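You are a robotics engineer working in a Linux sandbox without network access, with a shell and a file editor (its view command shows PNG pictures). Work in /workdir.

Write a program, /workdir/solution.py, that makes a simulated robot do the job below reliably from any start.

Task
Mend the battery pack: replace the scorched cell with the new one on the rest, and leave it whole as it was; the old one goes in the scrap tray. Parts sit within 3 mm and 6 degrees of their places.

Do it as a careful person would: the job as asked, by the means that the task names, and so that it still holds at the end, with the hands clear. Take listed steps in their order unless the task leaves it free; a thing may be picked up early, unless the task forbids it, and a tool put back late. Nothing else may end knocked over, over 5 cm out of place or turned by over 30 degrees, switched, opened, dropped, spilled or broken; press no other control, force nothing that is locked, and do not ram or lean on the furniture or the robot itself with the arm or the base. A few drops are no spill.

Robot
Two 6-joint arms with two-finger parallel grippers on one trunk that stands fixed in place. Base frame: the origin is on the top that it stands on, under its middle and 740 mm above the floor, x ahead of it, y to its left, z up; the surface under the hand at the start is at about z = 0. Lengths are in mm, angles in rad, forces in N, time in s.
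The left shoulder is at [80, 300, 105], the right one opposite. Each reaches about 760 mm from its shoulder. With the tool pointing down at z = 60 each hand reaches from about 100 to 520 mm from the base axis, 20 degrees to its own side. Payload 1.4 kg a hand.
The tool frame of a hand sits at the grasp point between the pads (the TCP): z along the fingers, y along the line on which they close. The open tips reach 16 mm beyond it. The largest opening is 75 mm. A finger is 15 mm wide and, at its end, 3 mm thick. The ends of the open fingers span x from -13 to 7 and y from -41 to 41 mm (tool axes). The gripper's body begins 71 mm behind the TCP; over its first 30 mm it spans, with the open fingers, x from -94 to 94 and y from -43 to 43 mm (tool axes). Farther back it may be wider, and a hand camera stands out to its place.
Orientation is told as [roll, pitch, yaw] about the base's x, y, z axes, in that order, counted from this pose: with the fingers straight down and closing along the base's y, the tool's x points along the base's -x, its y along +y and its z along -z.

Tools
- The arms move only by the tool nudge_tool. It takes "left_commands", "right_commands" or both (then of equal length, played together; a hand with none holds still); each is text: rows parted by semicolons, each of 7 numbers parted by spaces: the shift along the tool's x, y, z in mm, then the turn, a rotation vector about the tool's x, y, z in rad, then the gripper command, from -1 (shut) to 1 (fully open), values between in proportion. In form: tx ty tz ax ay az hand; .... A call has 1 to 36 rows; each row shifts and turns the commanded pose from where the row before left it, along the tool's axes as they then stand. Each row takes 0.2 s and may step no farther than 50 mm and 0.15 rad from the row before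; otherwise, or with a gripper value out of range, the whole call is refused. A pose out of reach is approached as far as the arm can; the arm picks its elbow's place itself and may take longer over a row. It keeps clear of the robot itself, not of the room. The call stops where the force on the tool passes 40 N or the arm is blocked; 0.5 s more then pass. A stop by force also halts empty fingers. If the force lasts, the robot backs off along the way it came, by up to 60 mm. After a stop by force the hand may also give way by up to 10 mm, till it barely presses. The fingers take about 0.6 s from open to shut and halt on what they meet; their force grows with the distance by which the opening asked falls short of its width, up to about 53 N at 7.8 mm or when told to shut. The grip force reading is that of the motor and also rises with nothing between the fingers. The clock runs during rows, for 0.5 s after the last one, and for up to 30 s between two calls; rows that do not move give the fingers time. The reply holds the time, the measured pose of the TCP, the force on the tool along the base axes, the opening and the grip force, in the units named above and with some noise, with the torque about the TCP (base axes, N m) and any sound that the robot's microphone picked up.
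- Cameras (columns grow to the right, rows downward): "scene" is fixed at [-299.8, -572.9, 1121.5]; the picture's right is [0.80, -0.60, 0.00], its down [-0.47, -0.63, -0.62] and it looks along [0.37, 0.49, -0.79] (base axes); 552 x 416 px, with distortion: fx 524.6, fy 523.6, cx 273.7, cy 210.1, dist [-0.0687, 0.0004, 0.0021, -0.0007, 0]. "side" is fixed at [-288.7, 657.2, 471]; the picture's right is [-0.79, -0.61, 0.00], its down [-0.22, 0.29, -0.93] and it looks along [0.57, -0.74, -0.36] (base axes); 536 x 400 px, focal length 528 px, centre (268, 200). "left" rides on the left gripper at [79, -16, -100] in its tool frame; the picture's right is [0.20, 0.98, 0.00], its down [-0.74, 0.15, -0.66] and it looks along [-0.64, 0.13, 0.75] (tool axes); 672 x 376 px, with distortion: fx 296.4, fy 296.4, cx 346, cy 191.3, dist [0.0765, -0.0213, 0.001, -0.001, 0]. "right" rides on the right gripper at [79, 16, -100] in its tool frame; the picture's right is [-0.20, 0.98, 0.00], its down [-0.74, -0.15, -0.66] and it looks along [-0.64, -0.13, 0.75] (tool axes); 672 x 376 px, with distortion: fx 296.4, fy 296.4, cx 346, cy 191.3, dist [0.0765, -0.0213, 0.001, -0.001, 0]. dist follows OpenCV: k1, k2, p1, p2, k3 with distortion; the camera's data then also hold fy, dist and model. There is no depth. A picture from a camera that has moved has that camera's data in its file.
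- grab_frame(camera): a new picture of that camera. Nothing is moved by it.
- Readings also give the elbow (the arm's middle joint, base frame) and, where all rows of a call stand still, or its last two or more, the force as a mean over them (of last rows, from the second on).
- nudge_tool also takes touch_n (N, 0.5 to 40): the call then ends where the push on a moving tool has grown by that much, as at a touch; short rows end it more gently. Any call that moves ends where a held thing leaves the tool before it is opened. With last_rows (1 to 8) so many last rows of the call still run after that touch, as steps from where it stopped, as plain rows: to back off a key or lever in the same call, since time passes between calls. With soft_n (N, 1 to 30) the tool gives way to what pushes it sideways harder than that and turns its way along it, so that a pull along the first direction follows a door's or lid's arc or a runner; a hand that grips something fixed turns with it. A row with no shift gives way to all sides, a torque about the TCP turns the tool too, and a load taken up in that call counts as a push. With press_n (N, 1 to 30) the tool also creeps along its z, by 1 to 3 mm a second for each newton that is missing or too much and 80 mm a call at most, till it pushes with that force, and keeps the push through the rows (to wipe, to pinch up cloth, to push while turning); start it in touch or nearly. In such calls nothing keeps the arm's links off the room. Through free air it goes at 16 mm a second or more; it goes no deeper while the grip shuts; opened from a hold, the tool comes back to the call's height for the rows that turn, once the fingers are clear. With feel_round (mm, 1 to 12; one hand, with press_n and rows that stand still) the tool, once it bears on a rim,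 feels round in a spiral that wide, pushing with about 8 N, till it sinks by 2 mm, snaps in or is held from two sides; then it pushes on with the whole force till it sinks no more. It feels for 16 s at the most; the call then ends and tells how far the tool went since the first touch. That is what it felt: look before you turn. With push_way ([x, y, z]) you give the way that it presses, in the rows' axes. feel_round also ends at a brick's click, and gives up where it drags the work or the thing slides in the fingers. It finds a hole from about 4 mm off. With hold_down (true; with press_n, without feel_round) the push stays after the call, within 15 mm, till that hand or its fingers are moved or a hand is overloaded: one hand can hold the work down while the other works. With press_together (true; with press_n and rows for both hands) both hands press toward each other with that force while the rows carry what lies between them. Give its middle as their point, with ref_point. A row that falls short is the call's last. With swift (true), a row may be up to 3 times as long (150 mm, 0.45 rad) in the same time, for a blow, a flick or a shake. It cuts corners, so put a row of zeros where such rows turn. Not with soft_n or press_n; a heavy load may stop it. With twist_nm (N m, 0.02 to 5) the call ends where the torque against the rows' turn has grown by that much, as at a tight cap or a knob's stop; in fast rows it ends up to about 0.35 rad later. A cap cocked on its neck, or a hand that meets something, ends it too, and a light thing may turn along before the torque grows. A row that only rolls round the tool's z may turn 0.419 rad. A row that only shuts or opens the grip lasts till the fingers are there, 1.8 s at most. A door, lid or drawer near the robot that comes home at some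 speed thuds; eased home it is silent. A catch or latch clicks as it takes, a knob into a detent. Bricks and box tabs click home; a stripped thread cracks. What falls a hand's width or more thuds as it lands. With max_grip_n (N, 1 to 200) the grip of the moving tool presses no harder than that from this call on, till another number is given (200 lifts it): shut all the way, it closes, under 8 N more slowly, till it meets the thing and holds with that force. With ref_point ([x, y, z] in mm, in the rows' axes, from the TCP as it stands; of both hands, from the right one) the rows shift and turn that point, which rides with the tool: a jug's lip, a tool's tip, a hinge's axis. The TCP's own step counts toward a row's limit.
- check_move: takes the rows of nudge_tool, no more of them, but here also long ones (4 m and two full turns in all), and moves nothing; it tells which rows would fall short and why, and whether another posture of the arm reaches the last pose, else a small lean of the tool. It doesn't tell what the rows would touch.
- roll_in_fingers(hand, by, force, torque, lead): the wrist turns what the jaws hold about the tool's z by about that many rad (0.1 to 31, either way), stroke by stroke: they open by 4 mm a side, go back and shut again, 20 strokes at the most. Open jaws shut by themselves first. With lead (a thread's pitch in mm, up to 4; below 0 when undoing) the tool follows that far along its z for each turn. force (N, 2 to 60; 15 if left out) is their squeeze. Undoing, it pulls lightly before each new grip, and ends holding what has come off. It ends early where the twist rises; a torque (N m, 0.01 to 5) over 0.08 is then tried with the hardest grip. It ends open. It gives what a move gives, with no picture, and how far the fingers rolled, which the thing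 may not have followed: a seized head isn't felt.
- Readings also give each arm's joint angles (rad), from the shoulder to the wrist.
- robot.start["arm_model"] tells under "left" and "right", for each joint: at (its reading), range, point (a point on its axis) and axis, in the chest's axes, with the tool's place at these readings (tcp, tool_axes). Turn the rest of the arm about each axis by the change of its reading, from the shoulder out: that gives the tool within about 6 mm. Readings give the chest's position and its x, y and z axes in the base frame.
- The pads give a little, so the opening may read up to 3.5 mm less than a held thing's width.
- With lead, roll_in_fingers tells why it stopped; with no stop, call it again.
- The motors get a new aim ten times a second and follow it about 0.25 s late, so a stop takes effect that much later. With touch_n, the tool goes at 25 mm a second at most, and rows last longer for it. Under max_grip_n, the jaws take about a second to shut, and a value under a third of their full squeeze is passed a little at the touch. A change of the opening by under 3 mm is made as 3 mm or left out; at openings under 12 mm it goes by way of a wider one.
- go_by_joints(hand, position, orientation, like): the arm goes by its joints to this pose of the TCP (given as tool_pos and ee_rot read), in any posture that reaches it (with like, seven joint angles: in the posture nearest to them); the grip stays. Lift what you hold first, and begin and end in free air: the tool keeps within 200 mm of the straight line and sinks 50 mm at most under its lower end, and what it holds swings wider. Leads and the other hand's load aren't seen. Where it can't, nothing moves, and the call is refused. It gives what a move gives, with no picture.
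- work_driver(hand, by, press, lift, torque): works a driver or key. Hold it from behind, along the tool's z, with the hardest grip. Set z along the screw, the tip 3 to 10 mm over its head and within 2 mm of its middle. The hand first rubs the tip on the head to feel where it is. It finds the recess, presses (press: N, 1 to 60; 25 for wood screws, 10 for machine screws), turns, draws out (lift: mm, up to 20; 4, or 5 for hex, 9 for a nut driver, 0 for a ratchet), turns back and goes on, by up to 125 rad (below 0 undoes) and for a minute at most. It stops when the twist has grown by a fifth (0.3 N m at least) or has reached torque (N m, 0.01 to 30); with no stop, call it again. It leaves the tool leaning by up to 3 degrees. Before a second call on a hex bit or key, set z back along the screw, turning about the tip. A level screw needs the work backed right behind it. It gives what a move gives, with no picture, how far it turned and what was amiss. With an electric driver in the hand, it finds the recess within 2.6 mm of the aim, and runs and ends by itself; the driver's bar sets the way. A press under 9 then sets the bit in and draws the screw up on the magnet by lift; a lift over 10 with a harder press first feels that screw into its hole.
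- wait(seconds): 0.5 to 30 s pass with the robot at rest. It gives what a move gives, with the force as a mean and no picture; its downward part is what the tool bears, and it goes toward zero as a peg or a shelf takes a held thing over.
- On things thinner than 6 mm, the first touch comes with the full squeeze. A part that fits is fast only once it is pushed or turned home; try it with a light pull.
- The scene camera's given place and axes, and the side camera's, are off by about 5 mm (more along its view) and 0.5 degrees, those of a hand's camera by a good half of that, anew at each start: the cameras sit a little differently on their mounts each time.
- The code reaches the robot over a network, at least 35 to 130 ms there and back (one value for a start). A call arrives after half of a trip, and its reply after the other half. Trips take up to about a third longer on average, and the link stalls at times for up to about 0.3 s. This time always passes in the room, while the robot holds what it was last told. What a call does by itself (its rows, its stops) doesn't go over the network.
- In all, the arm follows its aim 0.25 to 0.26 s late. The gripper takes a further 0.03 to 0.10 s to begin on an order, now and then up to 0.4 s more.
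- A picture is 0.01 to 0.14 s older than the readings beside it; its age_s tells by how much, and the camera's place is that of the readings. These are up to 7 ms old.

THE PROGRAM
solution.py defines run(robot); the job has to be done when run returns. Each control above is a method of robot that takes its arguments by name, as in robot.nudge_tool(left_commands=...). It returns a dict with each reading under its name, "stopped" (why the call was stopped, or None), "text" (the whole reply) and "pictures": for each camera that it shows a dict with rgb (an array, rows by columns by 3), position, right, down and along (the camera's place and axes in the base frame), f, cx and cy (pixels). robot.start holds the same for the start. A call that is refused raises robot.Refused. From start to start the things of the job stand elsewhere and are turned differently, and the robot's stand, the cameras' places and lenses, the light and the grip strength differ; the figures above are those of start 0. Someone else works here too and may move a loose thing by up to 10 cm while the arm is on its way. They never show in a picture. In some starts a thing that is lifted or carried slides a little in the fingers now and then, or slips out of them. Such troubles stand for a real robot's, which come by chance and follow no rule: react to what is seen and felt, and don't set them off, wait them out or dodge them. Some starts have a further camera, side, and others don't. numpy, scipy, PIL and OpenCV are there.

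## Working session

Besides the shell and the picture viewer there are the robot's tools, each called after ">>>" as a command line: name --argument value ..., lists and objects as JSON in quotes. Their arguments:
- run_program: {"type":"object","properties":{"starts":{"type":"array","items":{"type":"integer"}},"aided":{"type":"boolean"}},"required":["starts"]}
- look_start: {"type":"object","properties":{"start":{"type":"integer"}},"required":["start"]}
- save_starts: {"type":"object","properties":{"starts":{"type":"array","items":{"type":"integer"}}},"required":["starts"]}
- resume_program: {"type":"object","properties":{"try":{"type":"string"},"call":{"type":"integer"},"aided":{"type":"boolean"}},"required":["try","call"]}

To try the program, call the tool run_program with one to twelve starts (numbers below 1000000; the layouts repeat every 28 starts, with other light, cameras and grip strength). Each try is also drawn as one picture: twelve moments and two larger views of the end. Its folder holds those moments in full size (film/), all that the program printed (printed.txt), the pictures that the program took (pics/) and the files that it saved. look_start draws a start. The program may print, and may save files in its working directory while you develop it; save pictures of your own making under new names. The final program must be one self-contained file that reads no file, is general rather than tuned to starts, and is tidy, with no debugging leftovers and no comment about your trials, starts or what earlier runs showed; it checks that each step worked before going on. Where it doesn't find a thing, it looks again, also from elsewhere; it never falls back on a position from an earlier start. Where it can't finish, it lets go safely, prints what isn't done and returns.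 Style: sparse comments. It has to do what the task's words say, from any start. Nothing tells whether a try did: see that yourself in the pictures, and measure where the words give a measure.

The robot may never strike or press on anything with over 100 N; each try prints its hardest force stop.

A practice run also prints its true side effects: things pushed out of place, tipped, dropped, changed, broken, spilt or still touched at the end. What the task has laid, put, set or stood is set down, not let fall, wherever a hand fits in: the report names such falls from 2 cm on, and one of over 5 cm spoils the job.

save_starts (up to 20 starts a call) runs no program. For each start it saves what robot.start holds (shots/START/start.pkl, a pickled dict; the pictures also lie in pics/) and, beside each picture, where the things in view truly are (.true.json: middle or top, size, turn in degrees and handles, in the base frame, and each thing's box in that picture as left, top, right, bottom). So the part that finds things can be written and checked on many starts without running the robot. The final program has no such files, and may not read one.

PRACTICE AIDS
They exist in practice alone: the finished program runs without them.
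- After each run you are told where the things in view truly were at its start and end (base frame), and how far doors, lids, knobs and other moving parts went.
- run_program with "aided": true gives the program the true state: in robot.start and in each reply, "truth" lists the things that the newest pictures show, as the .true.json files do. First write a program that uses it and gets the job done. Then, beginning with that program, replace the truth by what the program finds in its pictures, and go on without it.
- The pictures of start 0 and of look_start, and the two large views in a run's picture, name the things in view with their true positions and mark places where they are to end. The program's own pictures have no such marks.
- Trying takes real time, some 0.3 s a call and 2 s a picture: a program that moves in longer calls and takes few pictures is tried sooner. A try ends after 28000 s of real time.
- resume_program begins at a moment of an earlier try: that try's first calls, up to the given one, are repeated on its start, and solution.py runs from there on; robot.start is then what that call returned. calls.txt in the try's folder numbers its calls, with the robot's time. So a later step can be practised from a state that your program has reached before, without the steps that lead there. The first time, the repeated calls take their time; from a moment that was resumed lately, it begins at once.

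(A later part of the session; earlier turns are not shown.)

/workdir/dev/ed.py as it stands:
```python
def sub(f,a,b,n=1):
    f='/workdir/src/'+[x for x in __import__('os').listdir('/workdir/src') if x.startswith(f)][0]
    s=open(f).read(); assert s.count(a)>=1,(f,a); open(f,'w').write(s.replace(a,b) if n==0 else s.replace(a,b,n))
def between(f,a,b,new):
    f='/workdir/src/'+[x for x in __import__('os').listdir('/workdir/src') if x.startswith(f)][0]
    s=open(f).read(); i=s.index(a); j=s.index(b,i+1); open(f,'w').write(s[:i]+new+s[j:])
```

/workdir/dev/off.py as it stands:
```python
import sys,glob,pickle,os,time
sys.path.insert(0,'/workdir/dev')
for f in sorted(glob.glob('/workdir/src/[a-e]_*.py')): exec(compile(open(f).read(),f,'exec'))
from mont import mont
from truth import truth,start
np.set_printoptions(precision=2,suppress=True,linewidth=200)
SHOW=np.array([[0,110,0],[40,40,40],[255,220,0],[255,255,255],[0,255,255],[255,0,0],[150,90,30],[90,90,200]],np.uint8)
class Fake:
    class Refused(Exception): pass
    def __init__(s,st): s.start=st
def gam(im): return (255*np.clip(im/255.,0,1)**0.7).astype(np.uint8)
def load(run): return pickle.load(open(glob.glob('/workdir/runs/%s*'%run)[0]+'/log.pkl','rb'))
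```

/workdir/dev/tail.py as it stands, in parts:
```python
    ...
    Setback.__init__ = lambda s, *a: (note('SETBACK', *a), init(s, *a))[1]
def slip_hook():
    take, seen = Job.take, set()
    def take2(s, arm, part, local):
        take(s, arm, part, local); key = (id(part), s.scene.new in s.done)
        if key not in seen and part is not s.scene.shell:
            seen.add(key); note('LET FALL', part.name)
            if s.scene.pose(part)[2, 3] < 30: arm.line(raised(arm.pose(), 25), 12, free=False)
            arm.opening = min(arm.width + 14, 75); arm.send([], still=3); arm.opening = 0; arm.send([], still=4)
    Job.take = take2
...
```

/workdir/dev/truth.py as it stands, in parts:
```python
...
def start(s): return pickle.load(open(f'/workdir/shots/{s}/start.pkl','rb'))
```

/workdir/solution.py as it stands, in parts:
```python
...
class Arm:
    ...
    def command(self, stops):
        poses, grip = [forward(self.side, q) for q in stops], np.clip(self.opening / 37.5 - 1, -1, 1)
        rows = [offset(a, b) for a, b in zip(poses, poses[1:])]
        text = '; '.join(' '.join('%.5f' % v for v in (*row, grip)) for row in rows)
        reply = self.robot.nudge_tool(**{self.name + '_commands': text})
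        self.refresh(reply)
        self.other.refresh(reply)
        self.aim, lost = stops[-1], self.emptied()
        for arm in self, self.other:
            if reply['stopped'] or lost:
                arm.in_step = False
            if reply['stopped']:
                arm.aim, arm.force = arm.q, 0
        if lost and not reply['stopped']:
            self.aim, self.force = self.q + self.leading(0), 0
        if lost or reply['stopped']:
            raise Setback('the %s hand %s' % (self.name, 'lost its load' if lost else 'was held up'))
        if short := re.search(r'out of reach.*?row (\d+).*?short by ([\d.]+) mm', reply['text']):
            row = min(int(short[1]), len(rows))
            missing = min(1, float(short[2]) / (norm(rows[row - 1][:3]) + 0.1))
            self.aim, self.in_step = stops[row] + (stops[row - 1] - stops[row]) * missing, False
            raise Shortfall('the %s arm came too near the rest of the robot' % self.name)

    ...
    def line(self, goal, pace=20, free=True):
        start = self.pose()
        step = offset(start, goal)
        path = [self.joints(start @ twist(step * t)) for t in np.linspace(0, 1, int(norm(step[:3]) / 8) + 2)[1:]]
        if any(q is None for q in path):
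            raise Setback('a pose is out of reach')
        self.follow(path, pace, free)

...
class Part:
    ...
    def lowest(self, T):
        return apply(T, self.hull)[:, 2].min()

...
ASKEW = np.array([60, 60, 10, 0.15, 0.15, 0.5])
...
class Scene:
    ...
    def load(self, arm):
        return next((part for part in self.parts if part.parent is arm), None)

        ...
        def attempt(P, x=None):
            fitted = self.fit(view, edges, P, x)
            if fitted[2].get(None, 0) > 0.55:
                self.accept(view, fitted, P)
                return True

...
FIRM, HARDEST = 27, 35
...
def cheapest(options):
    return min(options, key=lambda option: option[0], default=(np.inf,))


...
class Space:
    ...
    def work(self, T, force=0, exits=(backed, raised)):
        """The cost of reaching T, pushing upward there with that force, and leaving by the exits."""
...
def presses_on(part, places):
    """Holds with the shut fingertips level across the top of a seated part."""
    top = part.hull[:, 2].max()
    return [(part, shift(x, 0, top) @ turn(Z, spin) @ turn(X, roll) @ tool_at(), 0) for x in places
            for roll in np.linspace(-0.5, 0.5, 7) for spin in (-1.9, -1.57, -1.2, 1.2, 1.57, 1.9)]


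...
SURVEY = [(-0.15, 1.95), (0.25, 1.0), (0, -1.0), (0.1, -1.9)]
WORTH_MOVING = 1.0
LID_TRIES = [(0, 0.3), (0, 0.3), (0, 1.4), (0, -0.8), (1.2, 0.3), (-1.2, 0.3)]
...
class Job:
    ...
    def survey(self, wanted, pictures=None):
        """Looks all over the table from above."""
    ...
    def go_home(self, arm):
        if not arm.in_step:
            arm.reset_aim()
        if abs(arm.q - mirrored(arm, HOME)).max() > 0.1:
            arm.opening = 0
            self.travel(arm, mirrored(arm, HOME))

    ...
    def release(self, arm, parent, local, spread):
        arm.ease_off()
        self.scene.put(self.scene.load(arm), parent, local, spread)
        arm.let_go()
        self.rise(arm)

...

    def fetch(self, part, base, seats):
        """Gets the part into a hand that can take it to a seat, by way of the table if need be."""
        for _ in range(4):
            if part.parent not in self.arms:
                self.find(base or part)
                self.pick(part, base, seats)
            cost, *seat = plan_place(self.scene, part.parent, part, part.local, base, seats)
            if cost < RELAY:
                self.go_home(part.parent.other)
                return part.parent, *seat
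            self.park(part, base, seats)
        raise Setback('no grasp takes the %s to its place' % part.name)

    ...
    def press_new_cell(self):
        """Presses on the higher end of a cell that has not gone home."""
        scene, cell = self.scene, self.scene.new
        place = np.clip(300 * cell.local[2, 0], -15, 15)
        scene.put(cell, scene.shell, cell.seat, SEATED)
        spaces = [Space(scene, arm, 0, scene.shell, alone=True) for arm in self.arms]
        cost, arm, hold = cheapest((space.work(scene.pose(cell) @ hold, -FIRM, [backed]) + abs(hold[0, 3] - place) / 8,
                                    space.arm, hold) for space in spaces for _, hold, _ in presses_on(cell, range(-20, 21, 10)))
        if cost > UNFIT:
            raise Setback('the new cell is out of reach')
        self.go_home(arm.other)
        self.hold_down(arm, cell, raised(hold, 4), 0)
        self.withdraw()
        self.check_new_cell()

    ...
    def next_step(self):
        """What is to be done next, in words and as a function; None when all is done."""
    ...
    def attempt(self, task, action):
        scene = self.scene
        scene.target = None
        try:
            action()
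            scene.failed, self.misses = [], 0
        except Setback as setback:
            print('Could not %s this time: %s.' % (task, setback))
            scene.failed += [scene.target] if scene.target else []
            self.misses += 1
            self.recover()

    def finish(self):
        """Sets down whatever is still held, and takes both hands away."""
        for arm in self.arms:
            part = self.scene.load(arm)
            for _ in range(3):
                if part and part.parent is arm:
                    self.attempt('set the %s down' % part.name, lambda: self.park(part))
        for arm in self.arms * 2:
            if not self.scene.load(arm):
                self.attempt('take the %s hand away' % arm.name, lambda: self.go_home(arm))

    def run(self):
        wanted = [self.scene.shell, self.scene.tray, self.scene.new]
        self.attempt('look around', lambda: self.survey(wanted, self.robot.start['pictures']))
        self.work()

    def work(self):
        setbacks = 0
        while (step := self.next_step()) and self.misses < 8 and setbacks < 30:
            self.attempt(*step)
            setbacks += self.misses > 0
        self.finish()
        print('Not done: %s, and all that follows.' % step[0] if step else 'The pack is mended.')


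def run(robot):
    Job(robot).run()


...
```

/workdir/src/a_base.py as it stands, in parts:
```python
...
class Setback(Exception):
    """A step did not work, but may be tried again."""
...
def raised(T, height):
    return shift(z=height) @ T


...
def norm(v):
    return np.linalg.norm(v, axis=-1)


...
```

```bash
cd /workdir; python3 - <<'E'
exec(open('/workdir/dev/ed.py').read())
sub('b','''        reply = self.robot.nudge_tool(**{self.name + '_commands': text})
''','''        try:
            reply = self.robot.nudge_tool(**{self.name + '_commands': text})
        except self.robot.Refused:
            self.in_step = False
            raise Setback('the %s arm refused a move' % self.name) from None
''')
sub('g','''        except Setback as setback:
''','''        except (Setback, np.linalg.LinAlgError) as setback:
''')
between('g','    def finish(self):','def run(robot):','''    def finish(self):
        """Sets down whatever is still held, at worst where it is, and takes both hands away."""
        for arm in self.arms:
            for action in [self.park] * 3 + [self.set_down_here] * 2:
                if part := self.scene.load(arm):
                    self.attempt('set the %s down' % part.name, lambda: action(part))
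        for arm in self.arms * 2:
            if not self.scene.load(arm):
                self.attempt('take the %s hand away' % arm.name, lambda: self.go_home(arm))

    def run(self):
        wanted = [self.scene.shell, self.scene.tray, self.scene.new]
        self.attempt('look around', lambda: self.survey(wanted, self.robot.start['pictures']))
        setbacks = 0
        while (step := self.next_step()) and self.misses < MISSES_IN_A_ROW and setbacks < MISSES_IN_ALL:
            self.attempt(*step)
            setbacks += self.misses > 0
        self.finish()
        print('Not done: %s, and all that follows.' % step[0] if step else 'The pack is mended.')


''')
sub('g','''    def fetch(self, part, base, seats):''','''    def set_down_here(self, part):
        """Lowers the held part till it meets whatever lies below, and lets go."""
        arm, pose = part.parent, self.scene.pose(part)
        for _ in range(int(part.lowest(pose) / 8) + 2):
            goal = raised(arm.pose(), -8)
            arm.line(goal, 5, free=False)
            if (arm.pose() - goal)[2, 3] > 5:
                break
        self.release(arm, None, self.scene.pose(part), ASKEW)

    def fetch(self, part, base, seats):''')
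sub('g','WORTH_MOVING = 1.0','WORTH_MOVING, MISSES_IN_A_ROW, MISSES_IN_ALL = 1.0, 10, 40')
sub('g','''        cost, arm, hold = cheapest((space.work(scene.pose(cell) @ hold, -FIRM, [backed]) + abs(hold[0, 3] - place) / 8,
                                    space.arm, hold) for space in spaces for _, hold, _ in presses_on(cell, range(-20, 21, 10)))
''','''        holds = [hold for _, hold, _ in presses_on(cell, range(-20, 21, 10))]
        cost, arm, hold = cheapest((space.work(scene.pose(cell) @ hold, -FIRM, [backed]) + abs(hold[0, 3] - place) / 8,
                                    space.arm, hold) for space in spaces for hold in holds)
''')
E
./build.sh final; awk 'length>120{print FILENAME": "FNR}' solution.py; cat build.sh; cat src/a_base.py; python3 -m pyflakes solution.py 2>&1 | head; grep -n "work()" dev/*.py | head -3
```

```text
1918 solution.py
#!/bin/bash
# usage: build.sh [final | resume FOLDER CALL]
cd /workdir; cat src/[a-g]_*.py > solution.py
if [ "$1" != final ]; then cat dev/tail.py >> solution.py; fi
if [ "$1" = resume ]; then sed -i "s/^RESUME = None/RESUME = ('$2', $3)/" solution.py; fi
python3 -m py_compile solution.py && wc -l solution.py
"""Replaces the scorched cell of a battery pack, using both arms and their hand cameras."""
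import contextlib
import itertools
import re

import cv2
import numpy as np
from scipy import ndimage
from scipy.spatial.transform import Rotation

X, Y, Z = 0, 1, 2


class Setback(Exception):
    """A step did not work, but may be tried again."""


class Shortfall(Setback):
    """The robot ended a move short of its own body or of the other arm."""


# ---------------------------------------------------------------- geometry

def shift(x=0.0, y=0.0, z=0.0):
    T = np.eye(4)
    T[:3, 3] = x, y, z
    return T


def turn(axis, angle):
    T = np.eye(4)
    i, j = (axis + 1) % 3, (axis + 2) % 3
    T[i, i] = T[j, j] = np.cos(angle)
    T[j, i] = np.sin(angle)
    T[i, j] = -T[j, i]
    return T


def inverse(T):
    out = np.eye(4)
    out[:3, :3] = T[:3, :3].T
    out[:3, 3] = -T[:3, 3] @ T[:3, :3]
    return out


def apply(T, points):
    return np.asarray(points) @ T[:3, :3].T + T[:3, 3]


def twist(v):
    T = shift(*v[:3])
    T[:3, :3] = cv2.Rodrigues(np.array(v[3:], float))[0]
    return T


def offset(A, B):
    """The shift and rotation vector that lead from pose A to pose B, in A's axes."""
    D = inverse(A) @ B
    return np.r_[D[:3, 3], Rotation.from_matrix(D[:3, :3]).as_rotvec()]


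def raised(T, height):
    return shift(z=height) @ T


def heading(T):
    return np.arctan2(T[1, 0], T[0, 0])


def norm(v):
    return np.linalg.norm(v, axis=-1)


# ---------------------------------------------------------------- kinematics

DOWN = turn(Y, np.pi)
TO_TOOL = shift(166.3, 0, -44) @ turn(Y, np.pi / 2)
AXES = Z, Y, Y, Y, Z, X
LINKS = [shift(20), shift(z=264), shift(245, 0, 60), shift(74), shift()]
LOWER = np.array([-2.3, -1.53, -1.24, -1.53, -1.53, -2.05])
UPPER = np.array([2.3, 2.05, 1.48, 1.53, 1.53, 2.05])


def chain(side, q):
    """The frames of the six joints and of the tool."""
    frames = [shift(60, 300 * side, 105) @ turn(Z, q[0])]
    for link, axis, angle in zip(LINKS, AXES[1:], q[1:]):
        frames.append(frames[-1] @ link @ turn(axis, angle))
    return frames + [frames[-1] @ TO_TOOL]


def forward(side, q):
    return chain(side, q)[-1]


def jacobian(side, q, point=(0, 0, 0)):
    frames = chain(side, q)
    axes = np.array([F[:3, axis] for F, axis in zip(frames, AXES)])
    levers = apply(frames[-1], point) - [F[:3, 3] for F in frames[:6]]
    return np.vstack([np.cross(axes, levers).T, axes.T])


def backward(side, T):
    wrist = T @ inverse(TO_TOOL)
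    w = wrist[:3, 3] - [60, 300 * side, 105]
    swing = np.arctan2(w[1], w[0])
    M = turn(Z, -swing) @ wrist
    pitch = np.arctan2(-M[2, 0], M[0, 0])
    out, up = np.hypot(w[0], w[1]) - 20 - 74 * np.cos(pitch), w[2] + 74 * np.sin(pitch)
    reach = np.hypot(out, up)
    cosine = (264 ** 2 + reach ** 2 - 245 ** 2 - 60 ** 2) / (2 * 264 * reach)
    if abs(cosine) > 1:
        return None
    shoulder = np.arctan2(out, up) - np.arccos(cosine)
    forearm = np.arctan2(264 * np.cos(shoulder) - up, out - 264 * np.sin(shoulder)) + np.arctan2(60, 245)
    return np.array([swing, shoulder, forearm - shoulder, pitch - forearm,
                     np.arcsin(np.clip(M[1, 0], -1, 1)), np.arctan2(-M[1, 2], M[1, 1])])


def joint_room(q):
    return min((q - LOWER).min(), (UPPER - q).min())


python3.13: No module named pyflakes
dev/p2.py:51:    try: J.work()
dev/solution_032.py:1732:        self.work()
dev/solution_032.py:1859:            pickle.dump(SPY.start, open('start.pkl', 'wb')); job.work()
```

```bash
cd /workdir; python3 - <<'E'
exec(open('/workdir/dev/ed.py').read())
between('g','    def set_down_here(','    def fetch(','''    def set_down_here(self, part):
        """Lowers the held part till it meets whatever lies below, and lets go."""
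        arm, start = part.parent, part.parent.pose()
        for depth in np.arange(10, part.lowest(self.scene.pose(part)) + 20, 10):
            arm.line(raised(start, -depth), 5, free=False)
            if (arm.pose() - start)[2, 3] + depth > 12:
                break
        self.release(arm, None, self.scene.pose(part), ASKEW)

''')
t=open('dev/tail.py').read()
t=t.replace("def slip_hook():","""def work(self):
    setbacks = 0
    while (step := self.next_step()) and self.misses < 10 and setbacks < 40:
        self.attempt(*step); setbacks += self.misses > 0
    self.finish(); print('Not done: %s' % step[0] if step else 'The pack is mended.')
Job.work = work
def slip_hook():""")
open('dev/tail.py','w').write(t)
E
./build.sh final; python3 - <<'E'
import ast,collections,re
s=open('/workdir/solution.py').read(); t=ast.parse(s)
words=collections.Counter(re.findall(r'\w+',s))
names={n.name for n in ast.walk(t) if isinstance(n,(ast.FunctionDef,ast.ClassDef))}|{n.id for n in ast.walk(t) if isinstance(n,ast.Name) and isinstance(n.ctx,ast.Store)}|{n.attr for n in ast.walk(t) if isinstance(n,ast.Attribute) and isinstance(n.ctx,ast.Store)}|{a.arg for n in ast.walk(t) if isinstance(n,ast.arguments) for a in n.args}
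print('used once:',[n for n in names if words[n]<2])
print([l.strip() for l in s.split('\n') if l.strip().startswith('#') and '-----' not in l])
print('open(' in s, 'truth' in s, max(map(len,s.split('\n'))))
E
cp solution.py dev/solution_final1.py; timeout 500 python3 dev/p2.py "[2]" 2>&1 | tail -3 | cut -c1-120; cmp solution.py dev/solution_final1.py
```

```text
1917 solution.py
used once: []
["# An arm's calibration: joint offsets, posture-bound joint errors, backlash, base pose, camera mount.", '# The robot counts an arm as blocked that lags much farther behind its aim than this.', "# Outlines of the fingers and the gripper's body in the right camera, shut and fully open, from the centre.", '# The border between two colours may show a little to one side, alike all along.', '# The linear model is off in proportion to the angles that are still unknown.', '# Tall things mostly slope away, so coming over their foot is only discouraged.', '# Something unseen may lie against a cell: where its sides could not be had, its ends are tried in turn.', '# Looking', '# Moving', '# Handling', '# Steps', '# The rim may catch on the connector: it slides off that, or else the clips draw it off.']
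False False 120
AttributeError: 'Job' object has no attribute 'work'

2 0s cpu, 0s moving 
```

```bash
cd /workdir; python3 - <<'E'
t=open('dev/p2.py').read()
t=t.replace("    try: J.work()","    J.survey=lambda *a:None; J.robot.start.setdefault('pictures',None)\n    try: J.run()")
open('dev/p2.py','w').write(t)
E
timeout 500 python3 dev/p2.py "[2]" 2>&1 | tail -3 | cut -c1-120; cmp solution.py dev/solution_final1.py && echo same
```

```text
The pack is mended.
2 66s cpu, 248s moving pac:r(+0) >235,-50|-90 pressr(+29,+0) @-24 -35N cli:l(-24) 34N >215,190|-90 pressl(-10,-0) @12 -3
same
```

>>> run_program --starts '[2017,2018,2019,2020,2021,2022,2023,2024,2025,2026]'

```text
start 2017: the program ran to its end; ended at 634 s after 324 calls; force stops 0; side effects: none; picture: runs/040_start2017/film.png
truly, at the start (base frame, mm): battery shell middle [221.0, -15.0, 8.0], turned -35.0 degrees; cell middle [72.0, 129.0, 9.0], turned 25.0 degrees; battery lid middle [217.0, -20.0, 15.0], turned -35.0 degrees; lid clip middle [132.0, 39.0, 15.0], turned -35.0 degrees; lid clip middle [303.0, -79.0, 15.0], turned -35.0 degrees; scrap tray top [286.0, -288.0, 4.0], turned -125.0 degrees; scrap tray middle [286.0, -288.0, 14.0], turned -125.0 degrees; rest middle [270.0, 260.0, 7.0], turned -90.0 degrees; leaflet middle [523.0, -34.0, 133.0], turned -89.0 degrees; orange keycap middle [231.0, 522.0, 12.0], turned -90.0 degrees; switch plate middle [350.0, 580.0, 16.0], turned -90.0 degrees; thumb nut middle [290.0, 580.0, 12.0], turned 0.0 degrees; keycap board middle [265.0, 580.0, 7.0], turned -90.0 degrees; red keycap middle [173.0, 522.0, 12.0], turned -90.0 degrees; purple keycap middle [231.0, 580.0, 12.0], turned -90.0 degrees; blue keycap middle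 [173.0, 580.0, 12.0], turned -90.0 degrees
truly, at the end (base frame, mm): battery shell middle [220.0, -15.0, 8.0], turned -35.0 degrees; cell middle [245.0, -41.0, 12.0], turned -35.0 degrees; battery lid middle [216.0, -21.0, 15.0], turned -35.0 degrees; lid clip middle [131.0, 39.0, 15.0], turned -35.0 degrees; lid clip middle [302.0, -80.0, 15.0], turned -35.0 degrees; scorched cell middle [282.0, -290.0, 13.0], turned -125.0 degrees; scrap tray top [286.0, -288.0, 4.0], turned -125.0 degrees; rest middle [270.0, 260.0, 7.0], turned -90.0 degrees
Could not put in the new cell this time: the new cell is not where it was.
Could not put in the new cell this time: the left arm came too near the rest of the robot.
The pack is mended.

start 2018: the program ran to its end; ended at 591 s after 298 calls; force stops 0; side effects: none; picture: runs/040_start2018/film.png
truly, at the start (base frame, mm): battery shell middle [368.0, -134.0, 8.0], turned -58.0 degrees; cell middle [323.0, 219.0, 9.0], turned 2.0 degrees; battery lid middle [362.0, -137.0, 15.0], turned -58.0 degrees; lid clip middle [308.0, -48.0, 15.0], turned -58.0 degrees; lid clip middle [417.0, -226.0, 15.0], turned -58.0 degrees; scrap tray top [391.0, -379.0, 4.0], turned -93.0 degrees; scrap tray middle [391.0, -379.0, 14.0], turned -93.0 degrees; switch plate middle [400.0, 430.0, 16.0], turned -90.0 degrees; orange keycap middle [281.0, 372.0, 12.0], turned -90.0 degrees; thumb nut middle [340.0, 430.0, 12.0], turned 0.0 degrees; keycap board middle [315.0, 430.0, 7.0], turned -90.0 degrees; purple keycap middle [281.0, 430.0, 12.0], turned -90.0 degrees; red keycap middle [223.0, 372.0, 12.0], turned -90.0 degrees; rest middle [320.0, 110.0, 7.0], turned -90.0 degrees; leaflet middle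 [592.0, -139.0, 133.0], turned -89.0 degrees; blue keycap middle [223.0, 430.0, 12.0], turned -90.0 degrees
truly, at the end (base frame, mm): battery shell middle [368.0, -133.0, 8.0], turned -59.0 degrees; cell middle [379.0, -166.0, 12.0], turned -59.0 degrees; battery lid middle [362.0, -137.0, 15.0], turned -59.0 degrees; lid clip middle [308.0, -47.0, 15.0], turned -59.0 degrees; lid clip middle [416.0, -225.0, 15.0], turned -58.0 degrees; scorched cell middle [384.0, -376.0, 13.0], turned -123.0 degrees; scrap tray top [390.0, -379.0, 4.0], turned -93.0 degrees; red keycap middle [223.0, 372.0, 12.0], turned -90.0 degrees; orange keycap middle [281.0, 372.0, 12.0], turned -90.0 degrees; blue keycap middle [223.0, 430.0, 12.0], turned -90.0 degrees; purple keycap middle [281.0, 430.0, 12.0], turned -90.0 degrees
The pack is mended.

start 2019: the program ran to its end; ended at 730 s after 388 calls; force stops 0; side effects: none; picture: runs/040_start2019/film.png
truly, at the start (base frame, mm): battery shell middle [251.0, -122.0, 8.0], turned -3.0 degrees; cell middle [179.0, 66.0, 9.0], turned -69.0 degrees; battery lid middle [250.0, -128.0, 15.0], turned -3.0 degrees; lid clip middle [146.0, -122.0, 15.0], turned -3.0 degrees; lid clip middle [354.0, -134.0, 15.0], turned -3.0 degrees; scrap tray top [494.0, -271.0, 4.0], turned -65.0 degrees; scrap tray middle [494.0, -271.0, 14.0], turned -65.0 degrees; leaflet middle [483.0, 53.0, 133.0], turned -44.0 degrees; rest middle [78.0, 92.0, 7.0], turned -45.0 degrees
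truly, at the end (base frame, mm): battery shell middle [250.0, -124.0, 8.0], turned -4.0 degrees; cell middle [146.0, -123.0, 12.0], turned -4.0 degrees; cell middle [215.0, -128.0, 12.0], turned -4.0 degrees; cell middle [284.0, -132.0, 12.0], turned -4.0 degrees; cell middle [353.0, -138.0, 12.0], turned -4.0 degrees; battery lid middle [250.0, -131.0, 15.0], turned -4.0 degrees; lid clip middle [146.0, -123.0, 15.0], turned -4.0 degrees; lid clip middle [353.0, -138.0, 15.0], turned -4.0 degrees; scorched cell middle [496.0, -273.0, 13.0], turned -35.0 degrees; scrap tray top [494.0, -271.0, 4.0], turned -65.0 degrees
Could not take off a clip this time: the holding fingers slid off.
Could not put in the new cell this time: the pack has moved.
Could not put in the new cell this time: the pack is not where it was.
Could not put in the new cell this time: the pack is not where it was.
Could not put in the new cell this time: the pack is not where it was.
Could not put in the new cell this time: the pack is not where it was.
The pack is mended.

start 2020: the program ran to its end; ended at 599 s after 319 calls; force stops 0; side effects: none; picture: runs/040_start2020/film.png
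truly, at the start (base frame, mm): battery shell middle [304.0, -145.0, 8.0], turned -73.0 degrees; cell middle [433.0, 94.0, 9.0], turned 151.0 degrees; battery lid middle [298.0, -147.0, 15.0], turned -73.0 degrees; lid clip middle [267.0, -48.0, 15.0], turned -73.0 degrees; lid clip middle [329.0, -246.0, 15.0], turned -73.0 degrees; scrap tray top [333.0, -389.0, 4.0], turned 152.0 degrees; orange keycap middle [331.0, 322.0, 12.0], turned -90.0 degrees; thumb nut middle [390.0, 380.0, 12.0], turned 0.0 degrees; switch plate middle [450.0, 380.0, 16.0], turned -90.0 degrees; keycap board middle [365.0, 380.0, 7.0], turned -90.0 degrees; purple keycap middle [331.0, 380.0, 12.0], turned -90.0 degrees; scrap tray middle [333.0, -389.0, 14.0], turned 152.0 degrees; red keycap middle [273.0, 322.0, 12.0], turned -90.0 degrees; leaflet middle [586.0, -301.0, 133.0], turned -102.0 degrees; blue keycap middle [273.0, 380.0, 12.0], turned -90.0 degrees; green keycap middle [331.0, 438.0, 12.0], turned -90.0 degrees
truly, at the end (base frame, mm): battery shell middle [305.0, -142.0, 8.0], turned -72.0 degrees; cell middle [309.0, -177.0, 12.0], turned -73.0 degrees; battery lid middle [299.0, -143.0, 15.0], turned -73.0 degrees; lid clip middle [268.0, -44.0, 15.0], turned -72.0 degrees; lid clip middle [330.0, -243.0, 15.0], turned -72.0 degrees; scorched cell middle [335.0, -388.0, 13.0], turned -120.0 degrees; scrap tray top [333.0, -389.0, 4.0], turned 152.0 degrees; red keycap middle [273.0, 322.0, 12.0], turned -90.0 degrees; blue keycap middle [273.0, 380.0, 12.0], turned -90.0 degrees; orange keycap middle [331.0, 322.0, 12.0], turned -90.0 degrees; scrap tray middle [333.0, -389.0, 14.0], turned 152.0 degrees; purple keycap middle [331.0, 380.0, 12.0], turned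 -90.0 degrees
Could not put in the new cell this time: the pack is not where it was.
Could not put the pack back this time: the right hand lost its load.
The pack is mended.

start 2021: the program ran to its end; ended at 612 s after 323 calls; force stops 0; side effects: none; picture: runs/040_start2021/film.png
truly, at the start (base frame, mm): battery shell middle [377.0, 227.0, 8.0], turned -178.0 degrees; cell middle [561.0, 416.0, 9.0], turned -73.0 degrees; battery lid middle [377.0, 233.0, 15.0], turned -178.0 degrees; lid clip middle [481.0, 236.0, 15.0], turned -178.0 degrees; lid clip middle [273.0, 230.0, 15.0], turned -178.0 degrees; scrap tray top [218.0, 37.0, 4.0], turned -98.0 degrees; rest middle [516.0, 346.0, 7.0], turned -135.0 degrees; leaflet middle [509.0, 11.0, 133.0], turned -133.0 degrees; scrap tray middle [218.0, 37.0, 14.0], turned -98.0 degrees; orange keycap middle [674.0, 559.0, 12.0], turned -135.0 degrees; red keycap middle [633.0, 600.0, 12.0], turned -135.0 degrees
truly, at the end (base frame, mm): battery shell middle [376.0, 224.0, 8.0], turned -179.0 degrees; cell middle [341.0, 230.0, 12.0], turned -179.0 degrees; battery lid middle [376.0, 231.0, 15.0], turned -179.0 degrees; lid clip middle [480.0, 233.0, 15.0], turned -179.0 degrees; lid clip middle [272.0, 229.0, 15.0], turned -179.0 degrees; scorched cell middle [219.0, 34.0, 13.0], turned 52.0 degrees; scrap tray top [218.0, 37.0, 4.0], turned -99.0 degrees
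Could not put in the new cell this time: the fingers did not get round the new cell.
The pack is mended.

start 2022: the program ran to its end; ended at 663 s after 321 calls; force stops 0; side effects: none; picture: runs/040_start2022/film.png
truly, at the start (base frame, mm): battery shell middle [250.0, -195.0, 8.0], turned -87.0 degrees; cell middle [236.0, 154.0, 9.0], turned -81.0 degrees; battery lid middle [243.0, -195.0, 15.0], turned -87.0 degrees; lid clip middle [237.0, -91.0, 15.0], turned -87.0 degrees; lid clip middle [249.0, -299.0, 15.0], turned -87.0 degrees; scrap tray top [369.0, -66.0, 4.0], turned 4.0 degrees; rest middle [320.0, 210.0, 7.0], turned -90.0 degrees; orange keycap middle [281.0, 472.0, 12.0], turned -90.0 degrees; scrap tray middle [369.0, -66.0, 14.0], turned 4.0 degrees; switch plate middle [400.0, 530.0, 16.0], turned -90.0 degrees; thumb nut middle [340.0, 530.0, 12.0], turned 0.0 degrees; red keycap middle [223.0, 472.0, 12.0], turned -90.0 degrees; keycap board middle [315.0, 530.0, 7.0], turned -90.0 degrees; leaflet middle [591.0, -34.0, 133.0], turned -89.0 degrees
truly, at the end (base frame, mm): battery shell middle [246.0, -194.0, 8.0], turned -86.0 degrees; cell middle [241.0, -229.0, 12.0], turned -87.0 degrees; battery lid middle [239.0, -194.0, 15.0], turned -87.0 degrees; lid clip middle [233.0, -91.0, 15.0], turned -87.0 degrees; lid clip middle [246.0, -298.0, 15.0], turned -86.0 degrees; scorched cell middle [372.0, -65.0, 13.0], turned 154.0 degrees; scrap tray top [369.0, -65.0, 4.0], turned 4.0 degrees
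Could not put in the new cell this time: the new cell is not home.
Could not press the new cell home this time: the new cell is not home.
The pack is mended.

start 2023: the program ran to its end; ended at 627 s after 319 calls; force stops 0; side effects: none; picture: runs/040_start2023/film.png
truly, at the start (base frame, mm): battery shell middle [374.0, 198.0, 8.0], turned -173.0 degrees; cell middle [617.0, 374.0, 9.0], turned -77.0 degrees; battery lid middle [374.0, 204.0, 15.0], turned -173.0 degrees; lid clip middle [477.0, 216.0, 15.0], turned -173.0 degrees; lid clip middle [270.0, 192.0, 15.0], turned -173.0 degrees; scrap tray top [152.0, 39.0, 4.0], turned 167.0 degrees; rest middle [516.0, 346.0, 7.0], turned -135.0 degrees; leaflet middle [533.0, -3.0, 133.0], turned -138.0 degrees; scrap tray middle [152.0, 39.0, 14.0], turned 167.0 degrees; orange keycap middle [674.0, 559.0, 12.0], turned -135.0 degrees; red keycap middle [633.0, 600.0, 12.0], turned -135.0 degrees
truly, at the end (base frame, mm): battery shell middle [373.0, 197.0, 8.0], turned -174.0 degrees; cell middle [338.0, 200.0, 12.0], turned -174.0 degrees; battery lid middle [372.0, 204.0, 15.0], turned -174.0 degrees; lid clip middle [475.0, 214.0, 15.0], turned -174.0 degrees; lid clip middle [269.0, 193.0, 15.0], turned -174.0 degrees; scorched cell middle [150.0, 36.0, 13.0], turned 46.0 degrees; scrap tray top [151.0, 39.0, 4.0], turned 167.0 degrees
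Could not put in the new cell this time: the new cell is not home.
The pack is mended.

start 2024: the program ran to its end; ended at 562 s after 300 calls; force stops 0; side effects: none; picture: runs/040_start2024/film.png
truly, at the start (base frame, mm): battery shell middle [467.0, 37.0, 8.0], turned -89.0 degrees; cell middle [435.0, 239.0, 9.0], turned 60.0 degrees; battery lid middle [460.0, 37.0, 15.0], turned -89.0 degrees; lid clip middle [459.0, 141.0, 15.0], turned -89.0 degrees; lid clip middle [462.0, -67.0, 15.0], turned -89.0 degrees; scrap tray top [357.0, -220.0, 4.0], turned 33.0 degrees; scrap tray middle [357.0, -220.0, 14.0], turned 33.0 degrees; rest middle [370.0, 160.0, 7.0], turned -90.0 degrees; orange keycap middle [331.0, 422.0, 12.0], turned -90.0 degrees; thumb nut middle [390.0, 480.0, 12.0], turned 0.0 degrees; switch plate middle [450.0, 480.0, 16.0], turned -90.0 degrees; keycap board middle [365.0, 480.0, 7.0], turned -90.0 degrees; purple keycap middle [331.0, 480.0, 12.0], turned -90.0 degrees; leaflet middle [627.0, -91.0, 133.0], turned -91.0 degrees
truly, at the end (base frame, mm): battery shell middle [467.0, 33.0, 8.0], turned -90.0 degrees; cell middle [460.0, -1.0, 12.0], turned -90.0 degrees; battery lid middle [460.0, 33.0, 15.0], turned -90.0 degrees; lid clip middle [460.0, 137.0, 15.0], turned -90.0 degrees; lid clip middle [461.0, -71.0, 15.0], turned -89.0 degrees; scorched cell middle [358.0, -221.0, 13.0], turned -117.0 degrees; scrap tray top [357.0, -220.0, 4.0], turned 33.0 degrees; scrap tray middle [357.0, -220.0, 14.0], turned 33.0 degrees
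The pack is mended.

start 2025: the program ran to its end; ended at 605 s after 301 calls; force stops 0; side effects: none; picture: runs/040_start2025/film.png
truly, at the start (base frame, mm): battery shell middle [358.0, -49.0, 8.0], turned -47.0 degrees; cell middle [166.0, -139.0, 9.0], turned -74.0 degrees; battery lid middle [353.0, -54.0, 15.0], turned -47.0 degrees; lid clip middle [283.0, 23.0, 15.0], turned -47.0 degrees; lid clip middle [424.0, -130.0, 15.0], turned -47.0 degrees; scrap tray top [278.0, -229.0, 4.0], turned -83.0 degrees; scrap tray middle [278.0, -229.0, 14.0], turned -83.0 degrees; leaflet middle [499.0, 37.0, 133.0], turned -46.0 degrees; rest middle [78.0, 92.0, 7.0], turned -45.0 degrees
truly, at the end (base frame, mm): battery shell middle [356.0, -51.0, 8.0], turned -47.0 degrees; cell middle [374.0, -80.0, 12.0], turned -48.0 degrees; battery lid middle [351.0, -55.0, 15.0], turned -47.0 degrees; lid clip middle [281.0, 22.0, 15.0], turned -48.0 degrees; lid clip middle [421.0, -131.0, 15.0], turned -47.0 degrees; scorched cell middle [278.0, -231.0, 13.0], turned 128.0 degrees; scrap tray top [278.0, -229.0, 4.0], turned -83.0 degrees; scrap tray middle [278.0, -229.0, 14.0], turned -83.0 degrees
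The pack is mended.

start 2026: the program ran to its end; ended at 1258 s after 833 calls; force stops 0; side effects: none; picture: runs/040_start2026/film.png
truly, at the start (base frame, mm): battery shell middle [308.0, -137.0, 8.0], turned -119.0 degrees; cell middle [324.0, 131.0, 9.0], turned -133.0 degrees; battery lid middle [302.0, -134.0, 15.0], turned -119.0 degrees; lid clip middle [352.0, -43.0, 15.0], turned -119.0 degrees; lid clip middle [252.0, -225.0, 15.0], turned -119.0 degrees; scrap tray top [325.0, -386.0, 4.0], turned -90.0 degrees; scrap tray middle [325.0, -386.0, 14.0], turned -90.0 degrees; orange keycap middle [331.0, 422.0, 12.0], turned -90.0 degrees; red keycap middle [273.0, 422.0, 12.0], turned -90.0 degrees; thumb nut middle [390.0, 480.0, 12.0], turned 0.0 degrees; switch plate middle [450.0, 480.0, 16.0], turned -90.0 degrees; keycap board middle [365.0, 480.0, 7.0], turned -90.0 degrees; purple keycap middle [331.0, 480.0, 12.0], turned -90.0 degrees; leaflet middle [584.0, -147.0, 133.0], turned -81.0 degrees; rest middle [226.0, 154.0, 7.0], turned -124.0 degrees; blue keycap middle [273.0, 480.0, 12.0], turned -90.0 degrees
truly, at the end (base frame, mm): battery shell middle [306.0, -137.0, 8.0], turned -119.0 degrees; cell middle [283.0, -163.0, 12.0], turned -119.0 degrees; battery lid middle [300.0, -133.0, 15.0], turned -119.0 degrees; lid clip middle [350.0, -42.0, 15.0], turned -119.0 degrees; lid clip middle [250.0, -225.0, 15.0], turned -119.0 degrees; scorched cell middle [329.0, -385.0, 13.0], turned -122.0 degrees; scrap tray top [324.0, -386.0, 4.0], turned -90.0 degrees; red keycap middle [273.0, 422.0, 12.0], turned -90.0 degrees; rest middle [226.0, 154.0, 7.0], turned -124.0 degrees
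Could not put on a clip this time: a clip did not snap home.
Could not put on a clip this time: a clip did not snap home.
Could not put on a clip this time: a clip did not snap home.
Could not put on a clip this time: a clip did not snap home.
Could not put on a clip this time: a clip did not snap home.
Could not put on a clip this time: a clip did not snap home.
Could not put on a clip this time: the pack is not where it was.
Could not put on a clip this time: a clip did not snap home.
Could not put on a clip this time: the pack is not where it was.
The pack is mended.
```

```bash
cd /workdir; ls runs/040_start2026 | head; cat > dev/check.py <<'E'
import sys,re,glob,json,numpy as np
def rel(shell,p):
    a=np.radians(shell[1]); d=np.subtract(p[0],shell[0]); return np.array([d[0]*np.cos(a)+d[1]*np.sin(a),-d[0]*np.sin(a)+d[1]*np.cos(a),d[2]]),(p[1]-shell[1]+180)%360-180
def parse(s): return [(m[0].strip(),(json.loads(m[1]),float(m[2]))) for m in re.findall(r'([a-z ]+) middle (\[[^\]]*\]), turned (-?[\d.]+)',s)]
for d in sorted(glob.glob('/workdir/runs/%s_start*'%sys.argv[1])):
    txt=''.join(open(f,errors='ignore').read() for f in glob.glob(d+'/*.txt'))
    print(d[-9:], [l[:40] for l in txt.split('\n') if 'truly' in l])
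E
python3 dev/check.py 040 | head -3; head -c 600 runs/040_start2026/calls.txt; ls runs/040_start2026/pics | wc -l
```

```text
calls.txt
film
film.png
pics
printed.txt
solution.py
start2017 []
start2018 []
start2019 []
1 2.0 s go_by_joints
2 5.9 s nudge_tool
3 6.6 s go_by_joints
4 10.2 s nudge_tool
5 17.6 s nudge_tool
6 17.6 s grab_frame
7 21.9 s nudge_tool
8 21.9 s grab_frame
9 29.2 s nudge_tool
10 29.2 s grab_frame
11 33.0 s nudge_tool
12 33.0 s grab_frame
13 39.3 s nudge_tool
14 46.6 s nudge_tool
15 46.7 s grab_frame
16 50.7 s nudge_tool
17 50.8 s grab_frame
18 57.5 s nudge_tool
19 57.6 s grab_frame
20 61.2 s nudge_tool
21 61.2 s grab_frame
22 66.8 s nudge_tool
23 100.5 s nudge_tool
24 100.6 s grab_frame
25 103.0 s nudge_tool
26 103.1 s grab_frame
27 105.0 s nudge_tool
28 106.6 s nudge_tool
29 108.6 s nud304
```

View /workdir/runs/040_start2026/film.png

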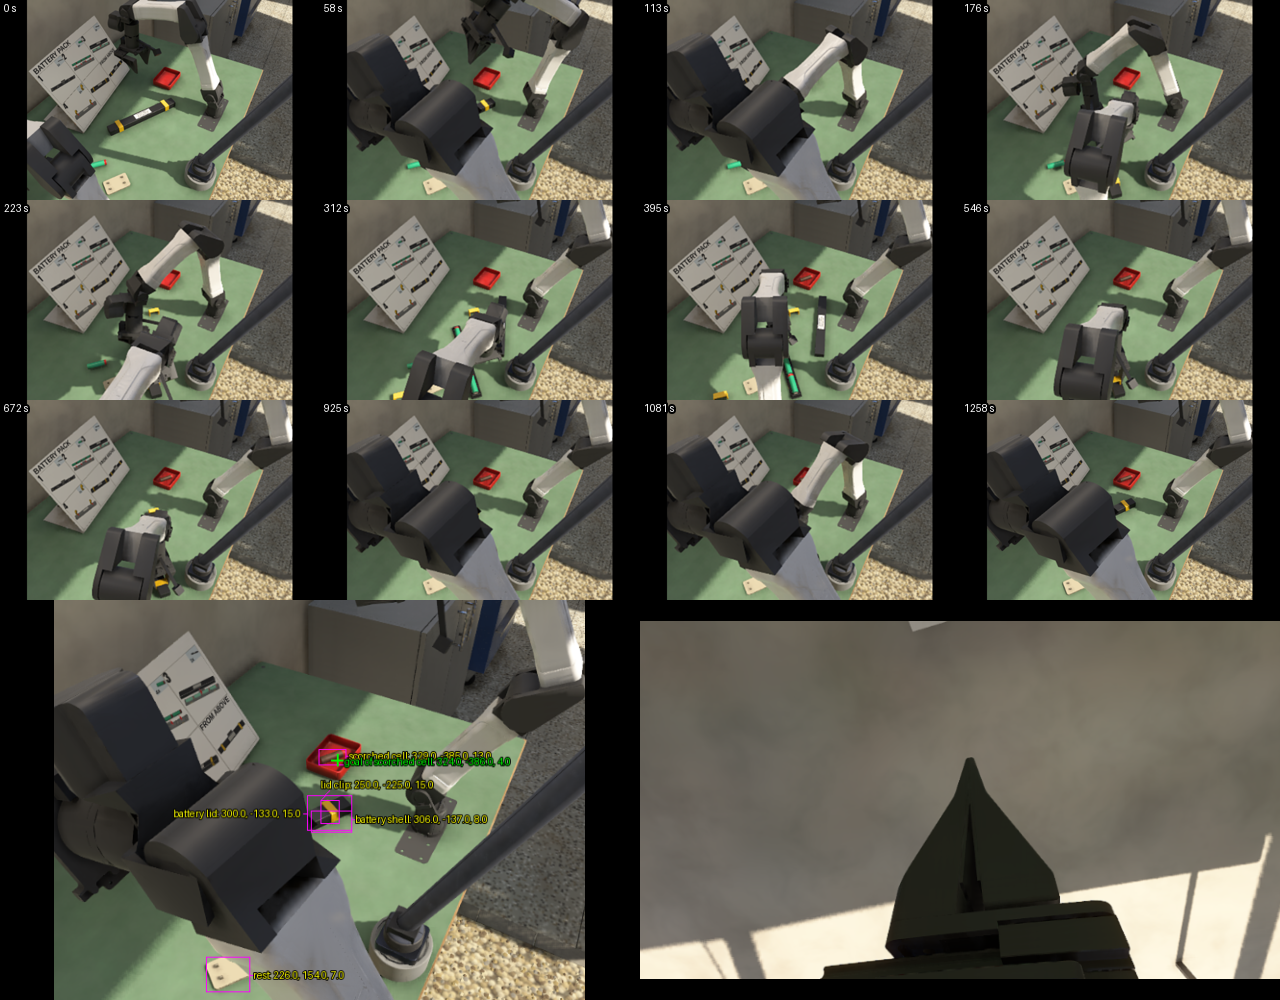

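```bash
cd /workdir; cat > dev/check.py <<'E'
import sys,numpy as np
# per line: start | shell x y yaw | lid x y z yaw | clip | clip | cell | scorched x y | tray x y yaw
for l in sys.stdin:
    if not l.strip(): continue
    p=[[float(v) for v in f.split()] for f in l.split('|')]; sx,sy,sa=p[1]
    def rel(q,o=(sx,sy),a=sa): c,s=np.cos(np.radians(a)),np.sin(np.radians(a)); dx,dy=q[0]-o[0],q[1]-o[1]; return np.array([dx*c+dy*s,-dx*s+dy*c])
    out=[]
    for q,xs,z in zip(p[2:6],([0],[-104,104],[-104,104],[-103.5,-34.5,34.5,103.5]),(15,15,15,12)):
        r=rel(q); out.append('%.1f mm %.0f deg'%(min(np.linalg.norm([r[0]-x,r[1]+6.6,q[2]-z]) for x in xs),abs((q[3]-sa+180)%360-180)))
    print(int(p[0][0]),'lid, clips, cell:',out,'scrap in tray at',rel(p[6],p[7][:2],p[7][2]).round())
E
python3 dev/check.py <<'E'
2017|220 -15 -35|216 -21 15 -35|131 39 15 -35|302 -80 15 -35|245 -41 12 -35|282 -290|286 -288 -125
2018|368 -133 -59|362 -137 15 -59|308 -47 15 -59|416 -225 15 -58|379 -166 12 -59|384 -376|390 -379 -93
2019|250 -124 -4|250 -131 15 -4|146 -123 15 -4|353 -138 15 -4|284 -132 12 -4|496 -273|494 -271 -65
2020|305 -142 -72|299 -143 15 -73|268 -44 15 -72|330 -243 15 -72|309 -177 12 -73|335 -388|333 -389 152
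2021|376 224 -179|376 231 15 -179|480 233 15 -179|272 229 15 -179|341 230 12 -179|219 34|218 37 -99
2022|246 -194 -86|239 -194 15 -87|233 -91 15 -87|246 -298 15 -86|241 -229 12 -87|372 -65|369 -65 4
2023|373 197 -174|372 204 15 -174|475 214 15 -174|269 193 15 -174|338 200 12 -174|150 36|151 39 167
2024|467 33 -90|460 33 15 -90|460 137 15 -90|461 -71 15 -89|460 -1 12 -90|358 -221|357 -220 33
2025|356 -51 -47|351 -55 15 -47|281 22 15 -48|421 -131 15 -47|374 -80 12 -48|278 -231|278 -229 -83
2026|306 -137 -119|300 -133 15 -119|350 -42 15 -119|250 -225 15 -119|283 -163 12 -119|329 -385|324 -386 -90
E
./build.sh
```

```text
2017 lid, clips, cell: ['0.6 mm 0 deg', '0.2 mm 0 deg', '0.6 mm 0 deg', '1.0 mm 0 deg'] scrap in tray at [ 4. -2.]
2018 lid, clips, cell: ['0.7 mm 0 deg', '0.8 mm 0 deg', '0.6 mm 1 deg', '1.1 mm 0 deg'] scrap in tray at [-3. -6.]
2019 lid, clips, cell: ['0.6 mm 0 deg', '0.4 mm 0 deg', '0.3 mm 0 deg', '1.0 mm 0 deg'] scrap in tray at [3. 1.]
2020 lid, clips, cell: ['1.1 mm 1 deg', '1.8 mm 0 deg', '0.9 mm 0 deg', '0.4 mm 1 deg'] scrap in tray at [-1. -2.]
2021 lid, clips, cell: ['0.4 mm 0 deg', '0.6 mm 0 deg', '0.2 mm 0 deg', '0.4 mm 0 deg'] scrap in tray at [3. 1.]
2022 lid, clips, cell: ['0.6 mm 1 deg', '0.9 mm 1 deg', '0.7 mm 0 deg', '0.8 mm 1 deg'] scrap in tray at [ 3. -0.]
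2023 lid, clips, cell: ['0.5 mm 0 deg', '0.9 mm 0 deg', '0.3 mm 0 deg', '0.0 mm 0 deg'] scrap in tray at [0. 3.]
2024 lid, clips, cell: ['0.4 mm 0 deg', '0.4 mm 0 deg', '0.6 mm 1 deg', '0.6 mm 0 deg'] scrap in tray at [ 0. -1.]
2025 lid, clips, cell: ['0.5 mm 0 deg', '1.6 mm 1 deg', '1.2 mm 0 deg', '1.0 mm 1 deg'] scrap in tray at [ 2. -0.]
2026 lid, clips, cell: ['0.8 mm 0 deg', '1.1 mm 0 deg', '0.3 mm 0 deg', '1.1 mm 0 deg'] scrap in tray at [-1.  5.]
2055 solution.py
```

>>> run_program --starts '[2026,2019,2022]' --aided true

```text
start 2026: the program ran to its end; ended at 751 s after 422 calls; force stops 0; side effects: none; picture: runs/041_start2026/film.png
truly, at the start (base frame, mm): battery shell middle [308.0, -137.0, 8.0], turned -119.0 degrees; cell middle [324.0, 131.0, 9.0], turned -133.0 degrees; battery lid middle [302.0, -134.0, 15.0], turned -119.0 degrees; lid clip middle [352.0, -43.0, 15.0], turned -119.0 degrees; lid clip middle [252.0, -225.0, 15.0], turned -119.0 degrees; scrap tray top [325.0, -386.0, 4.0], turned -90.0 degrees; scrap tray middle [325.0, -386.0, 14.0], turned -90.0 degrees; orange keycap middle [331.0, 422.0, 12.0], turned -90.0 degrees; red keycap middle [273.0, 422.0, 12.0], turned -90.0 degrees; thumb nut middle [390.0, 480.0, 12.0], turned 0.0 degrees; switch plate middle [450.0, 480.0, 16.0], turned -90.0 degrees; keycap board middle [365.0, 480.0, 7.0], turned -90.0 degrees; purple keycap middle [331.0, 480.0, 12.0], turned -90.0 degrees; leaflet middle [584.0, -147.0, 133.0], turned -81.0 degrees; rest middle [226.0, 154.0, 7.0], turned -124.0 degrees; blue keycap middle [273.0, 480.0, 12.0], turned -90.0 degrees
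truly, at the end (base frame, mm): battery shell middle [305.0, -137.0, 8.0], turned -119.0 degrees; cell middle [283.0, -164.0, 12.0], turned -119.0 degrees; battery lid middle [299.0, -134.0, 15.0], turned -119.0 degrees; lid clip middle [350.0, -43.0, 15.0], turned -119.0 degrees; lid clip middle [249.0, -225.0, 15.0], turned -119.0 degrees; scorched cell middle [324.0, -390.0, 13.0], turned 90.0 degrees; scrap tray top [325.0, -386.0, 4.0], turned -90.0 degrees; red keycap middle [273.0, 422.0, 12.0], turned -90.0 degrees
Could not put on a clip this time: a clip did not snap home.
Could not put on a clip this time: a clip did not snap home.
The pack is mended.

start 2019: the program ran to its end; ended at 809 s after 422 calls; force stops 0; side effects: none; picture: runs/041_start2019/film.png
truly, at the start (base frame, mm): battery shell middle [251.0, -122.0, 8.0], turned -3.0 degrees; cell middle [179.0, 66.0, 9.0], turned -69.0 degrees; battery lid middle [250.0, -128.0, 15.0], turned -3.0 degrees; lid clip middle [146.0, -122.0, 15.0], turned -3.0 degrees; lid clip middle [354.0, -134.0, 15.0], turned -3.0 degrees; scrap tray top [494.0, -271.0, 4.0], turned -65.0 degrees; scrap tray middle [494.0, -271.0, 14.0], turned -65.0 degrees; leaflet middle [483.0, 53.0, 133.0], turned -44.0 degrees; rest middle [78.0, 92.0, 7.0], turned -45.0 degrees
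truly, at the end (base frame, mm): battery shell middle [249.0, -126.0, 8.0], turned -4.0 degrees; cell middle [282.0, -134.0, 12.0], turned -4.0 degrees; battery lid middle [248.0, -132.0, 15.0], turned -3.0 degrees; lid clip middle [144.0, -126.0, 15.0], turned -4.0 degrees; lid clip middle [352.0, -139.0, 15.0], turned -3.0 degrees; scorched cell middle [494.0, -273.0, 13.0], turned -34.0 degrees; scrap tray top [494.0, -271.0, 4.0], turned -65.0 degrees
Could not put in the new cell this time: the pack has moved.
Could not put in the new cell this time: the pack is not where it was.
Could not put in the new cell this time: the pack is not where it was.
Could not put in the new cell this time: the pack is not where it was.
Could not put in the new cell this time: the pack is not where it was.
Could not put on a clip this time: the clip is not where it was.
Could not put on a clip this time: the fingers did not get round the clip.
The pack is mended.

start 2022: the program ran to its end; ended at 451 s after 193 calls; force stops 0; side effects: none; picture: runs/041_start2022/film.png
truly, at the start (base frame, mm): battery shell middle [250.0, -195.0, 8.0], turned -87.0 degrees; cell middle [236.0, 154.0, 9.0], turned -81.0 degrees; battery lid middle [243.0, -195.0, 15.0], turned -87.0 degrees; lid clip middle [237.0, -91.0, 15.0], turned -87.0 degrees; lid clip middle [249.0, -299.0, 15.0], turned -87.0 degrees; scrap tray top [369.0, -66.0, 4.0], turned 4.0 degrees; rest middle [320.0, 210.0, 7.0], turned -90.0 degrees; orange keycap middle [281.0, 472.0, 12.0], turned -90.0 degrees; scrap tray middle [369.0, -66.0, 14.0], turned 4.0 degrees; switch plate middle [400.0, 530.0, 16.0], turned -90.0 degrees; thumb nut middle [340.0, 530.0, 12.0], turned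 0.0 degrees; red keycap middle [223.0, 472.0, 12.0], turned -90.0 degrees; keycap board middle [315.0, 530.0, 7.0], turned -90.0 degrees; leaflet middle [591.0, -34.0, 133.0], turned -89.0 degrees
truly, at the end (base frame, mm): battery shell middle [212.0, -32.0, 8.0], turned -67.0 degrees; cell middle [165.0, 60.0, 12.0], turned -67.0 degrees; cell middle [192.0, -3.0, 12.0], turned -67.0 degrees; cell middle [219.0, -66.0, 12.0], turned -67.0 degrees; cell middle [246.0, -130.0, 12.0], turned -67.0 degrees; battery lid middle [164.0, -281.0, 9.0], turned -68.0 degrees; lid clip middle [221.0, 285.0, 13.0], turned -67.0 degrees; lid clip middle [323.0, -251.0, 13.0], turned -67.0 degrees; scorched cell middle [376.0, -61.0, 13.0], turned 154.0 degrees; scrap tray top [371.0, -64.0, 4.0], turned 4.0 degrees
Could not put on the lid this time: the lid has to be reached another way.
Could not put on the lid this time: the lid is out of reach.
Could not put on the lid this time: there is no place to look from.
Could not put on the lid this time: there is no place to look from.
Could not put on the lid this time: there is no place to look from.
Could not put on the lid this time: there is no place to look from.
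Could not put on the lid this time: there is no place to look from.
Could not put on the lid this time: there is no place to look from.
Could not put on the lid this time: there is no place to look from.
Could not put on the lid this time: there is no place to look from.
Not done: put on the lid, and all that follows.
```

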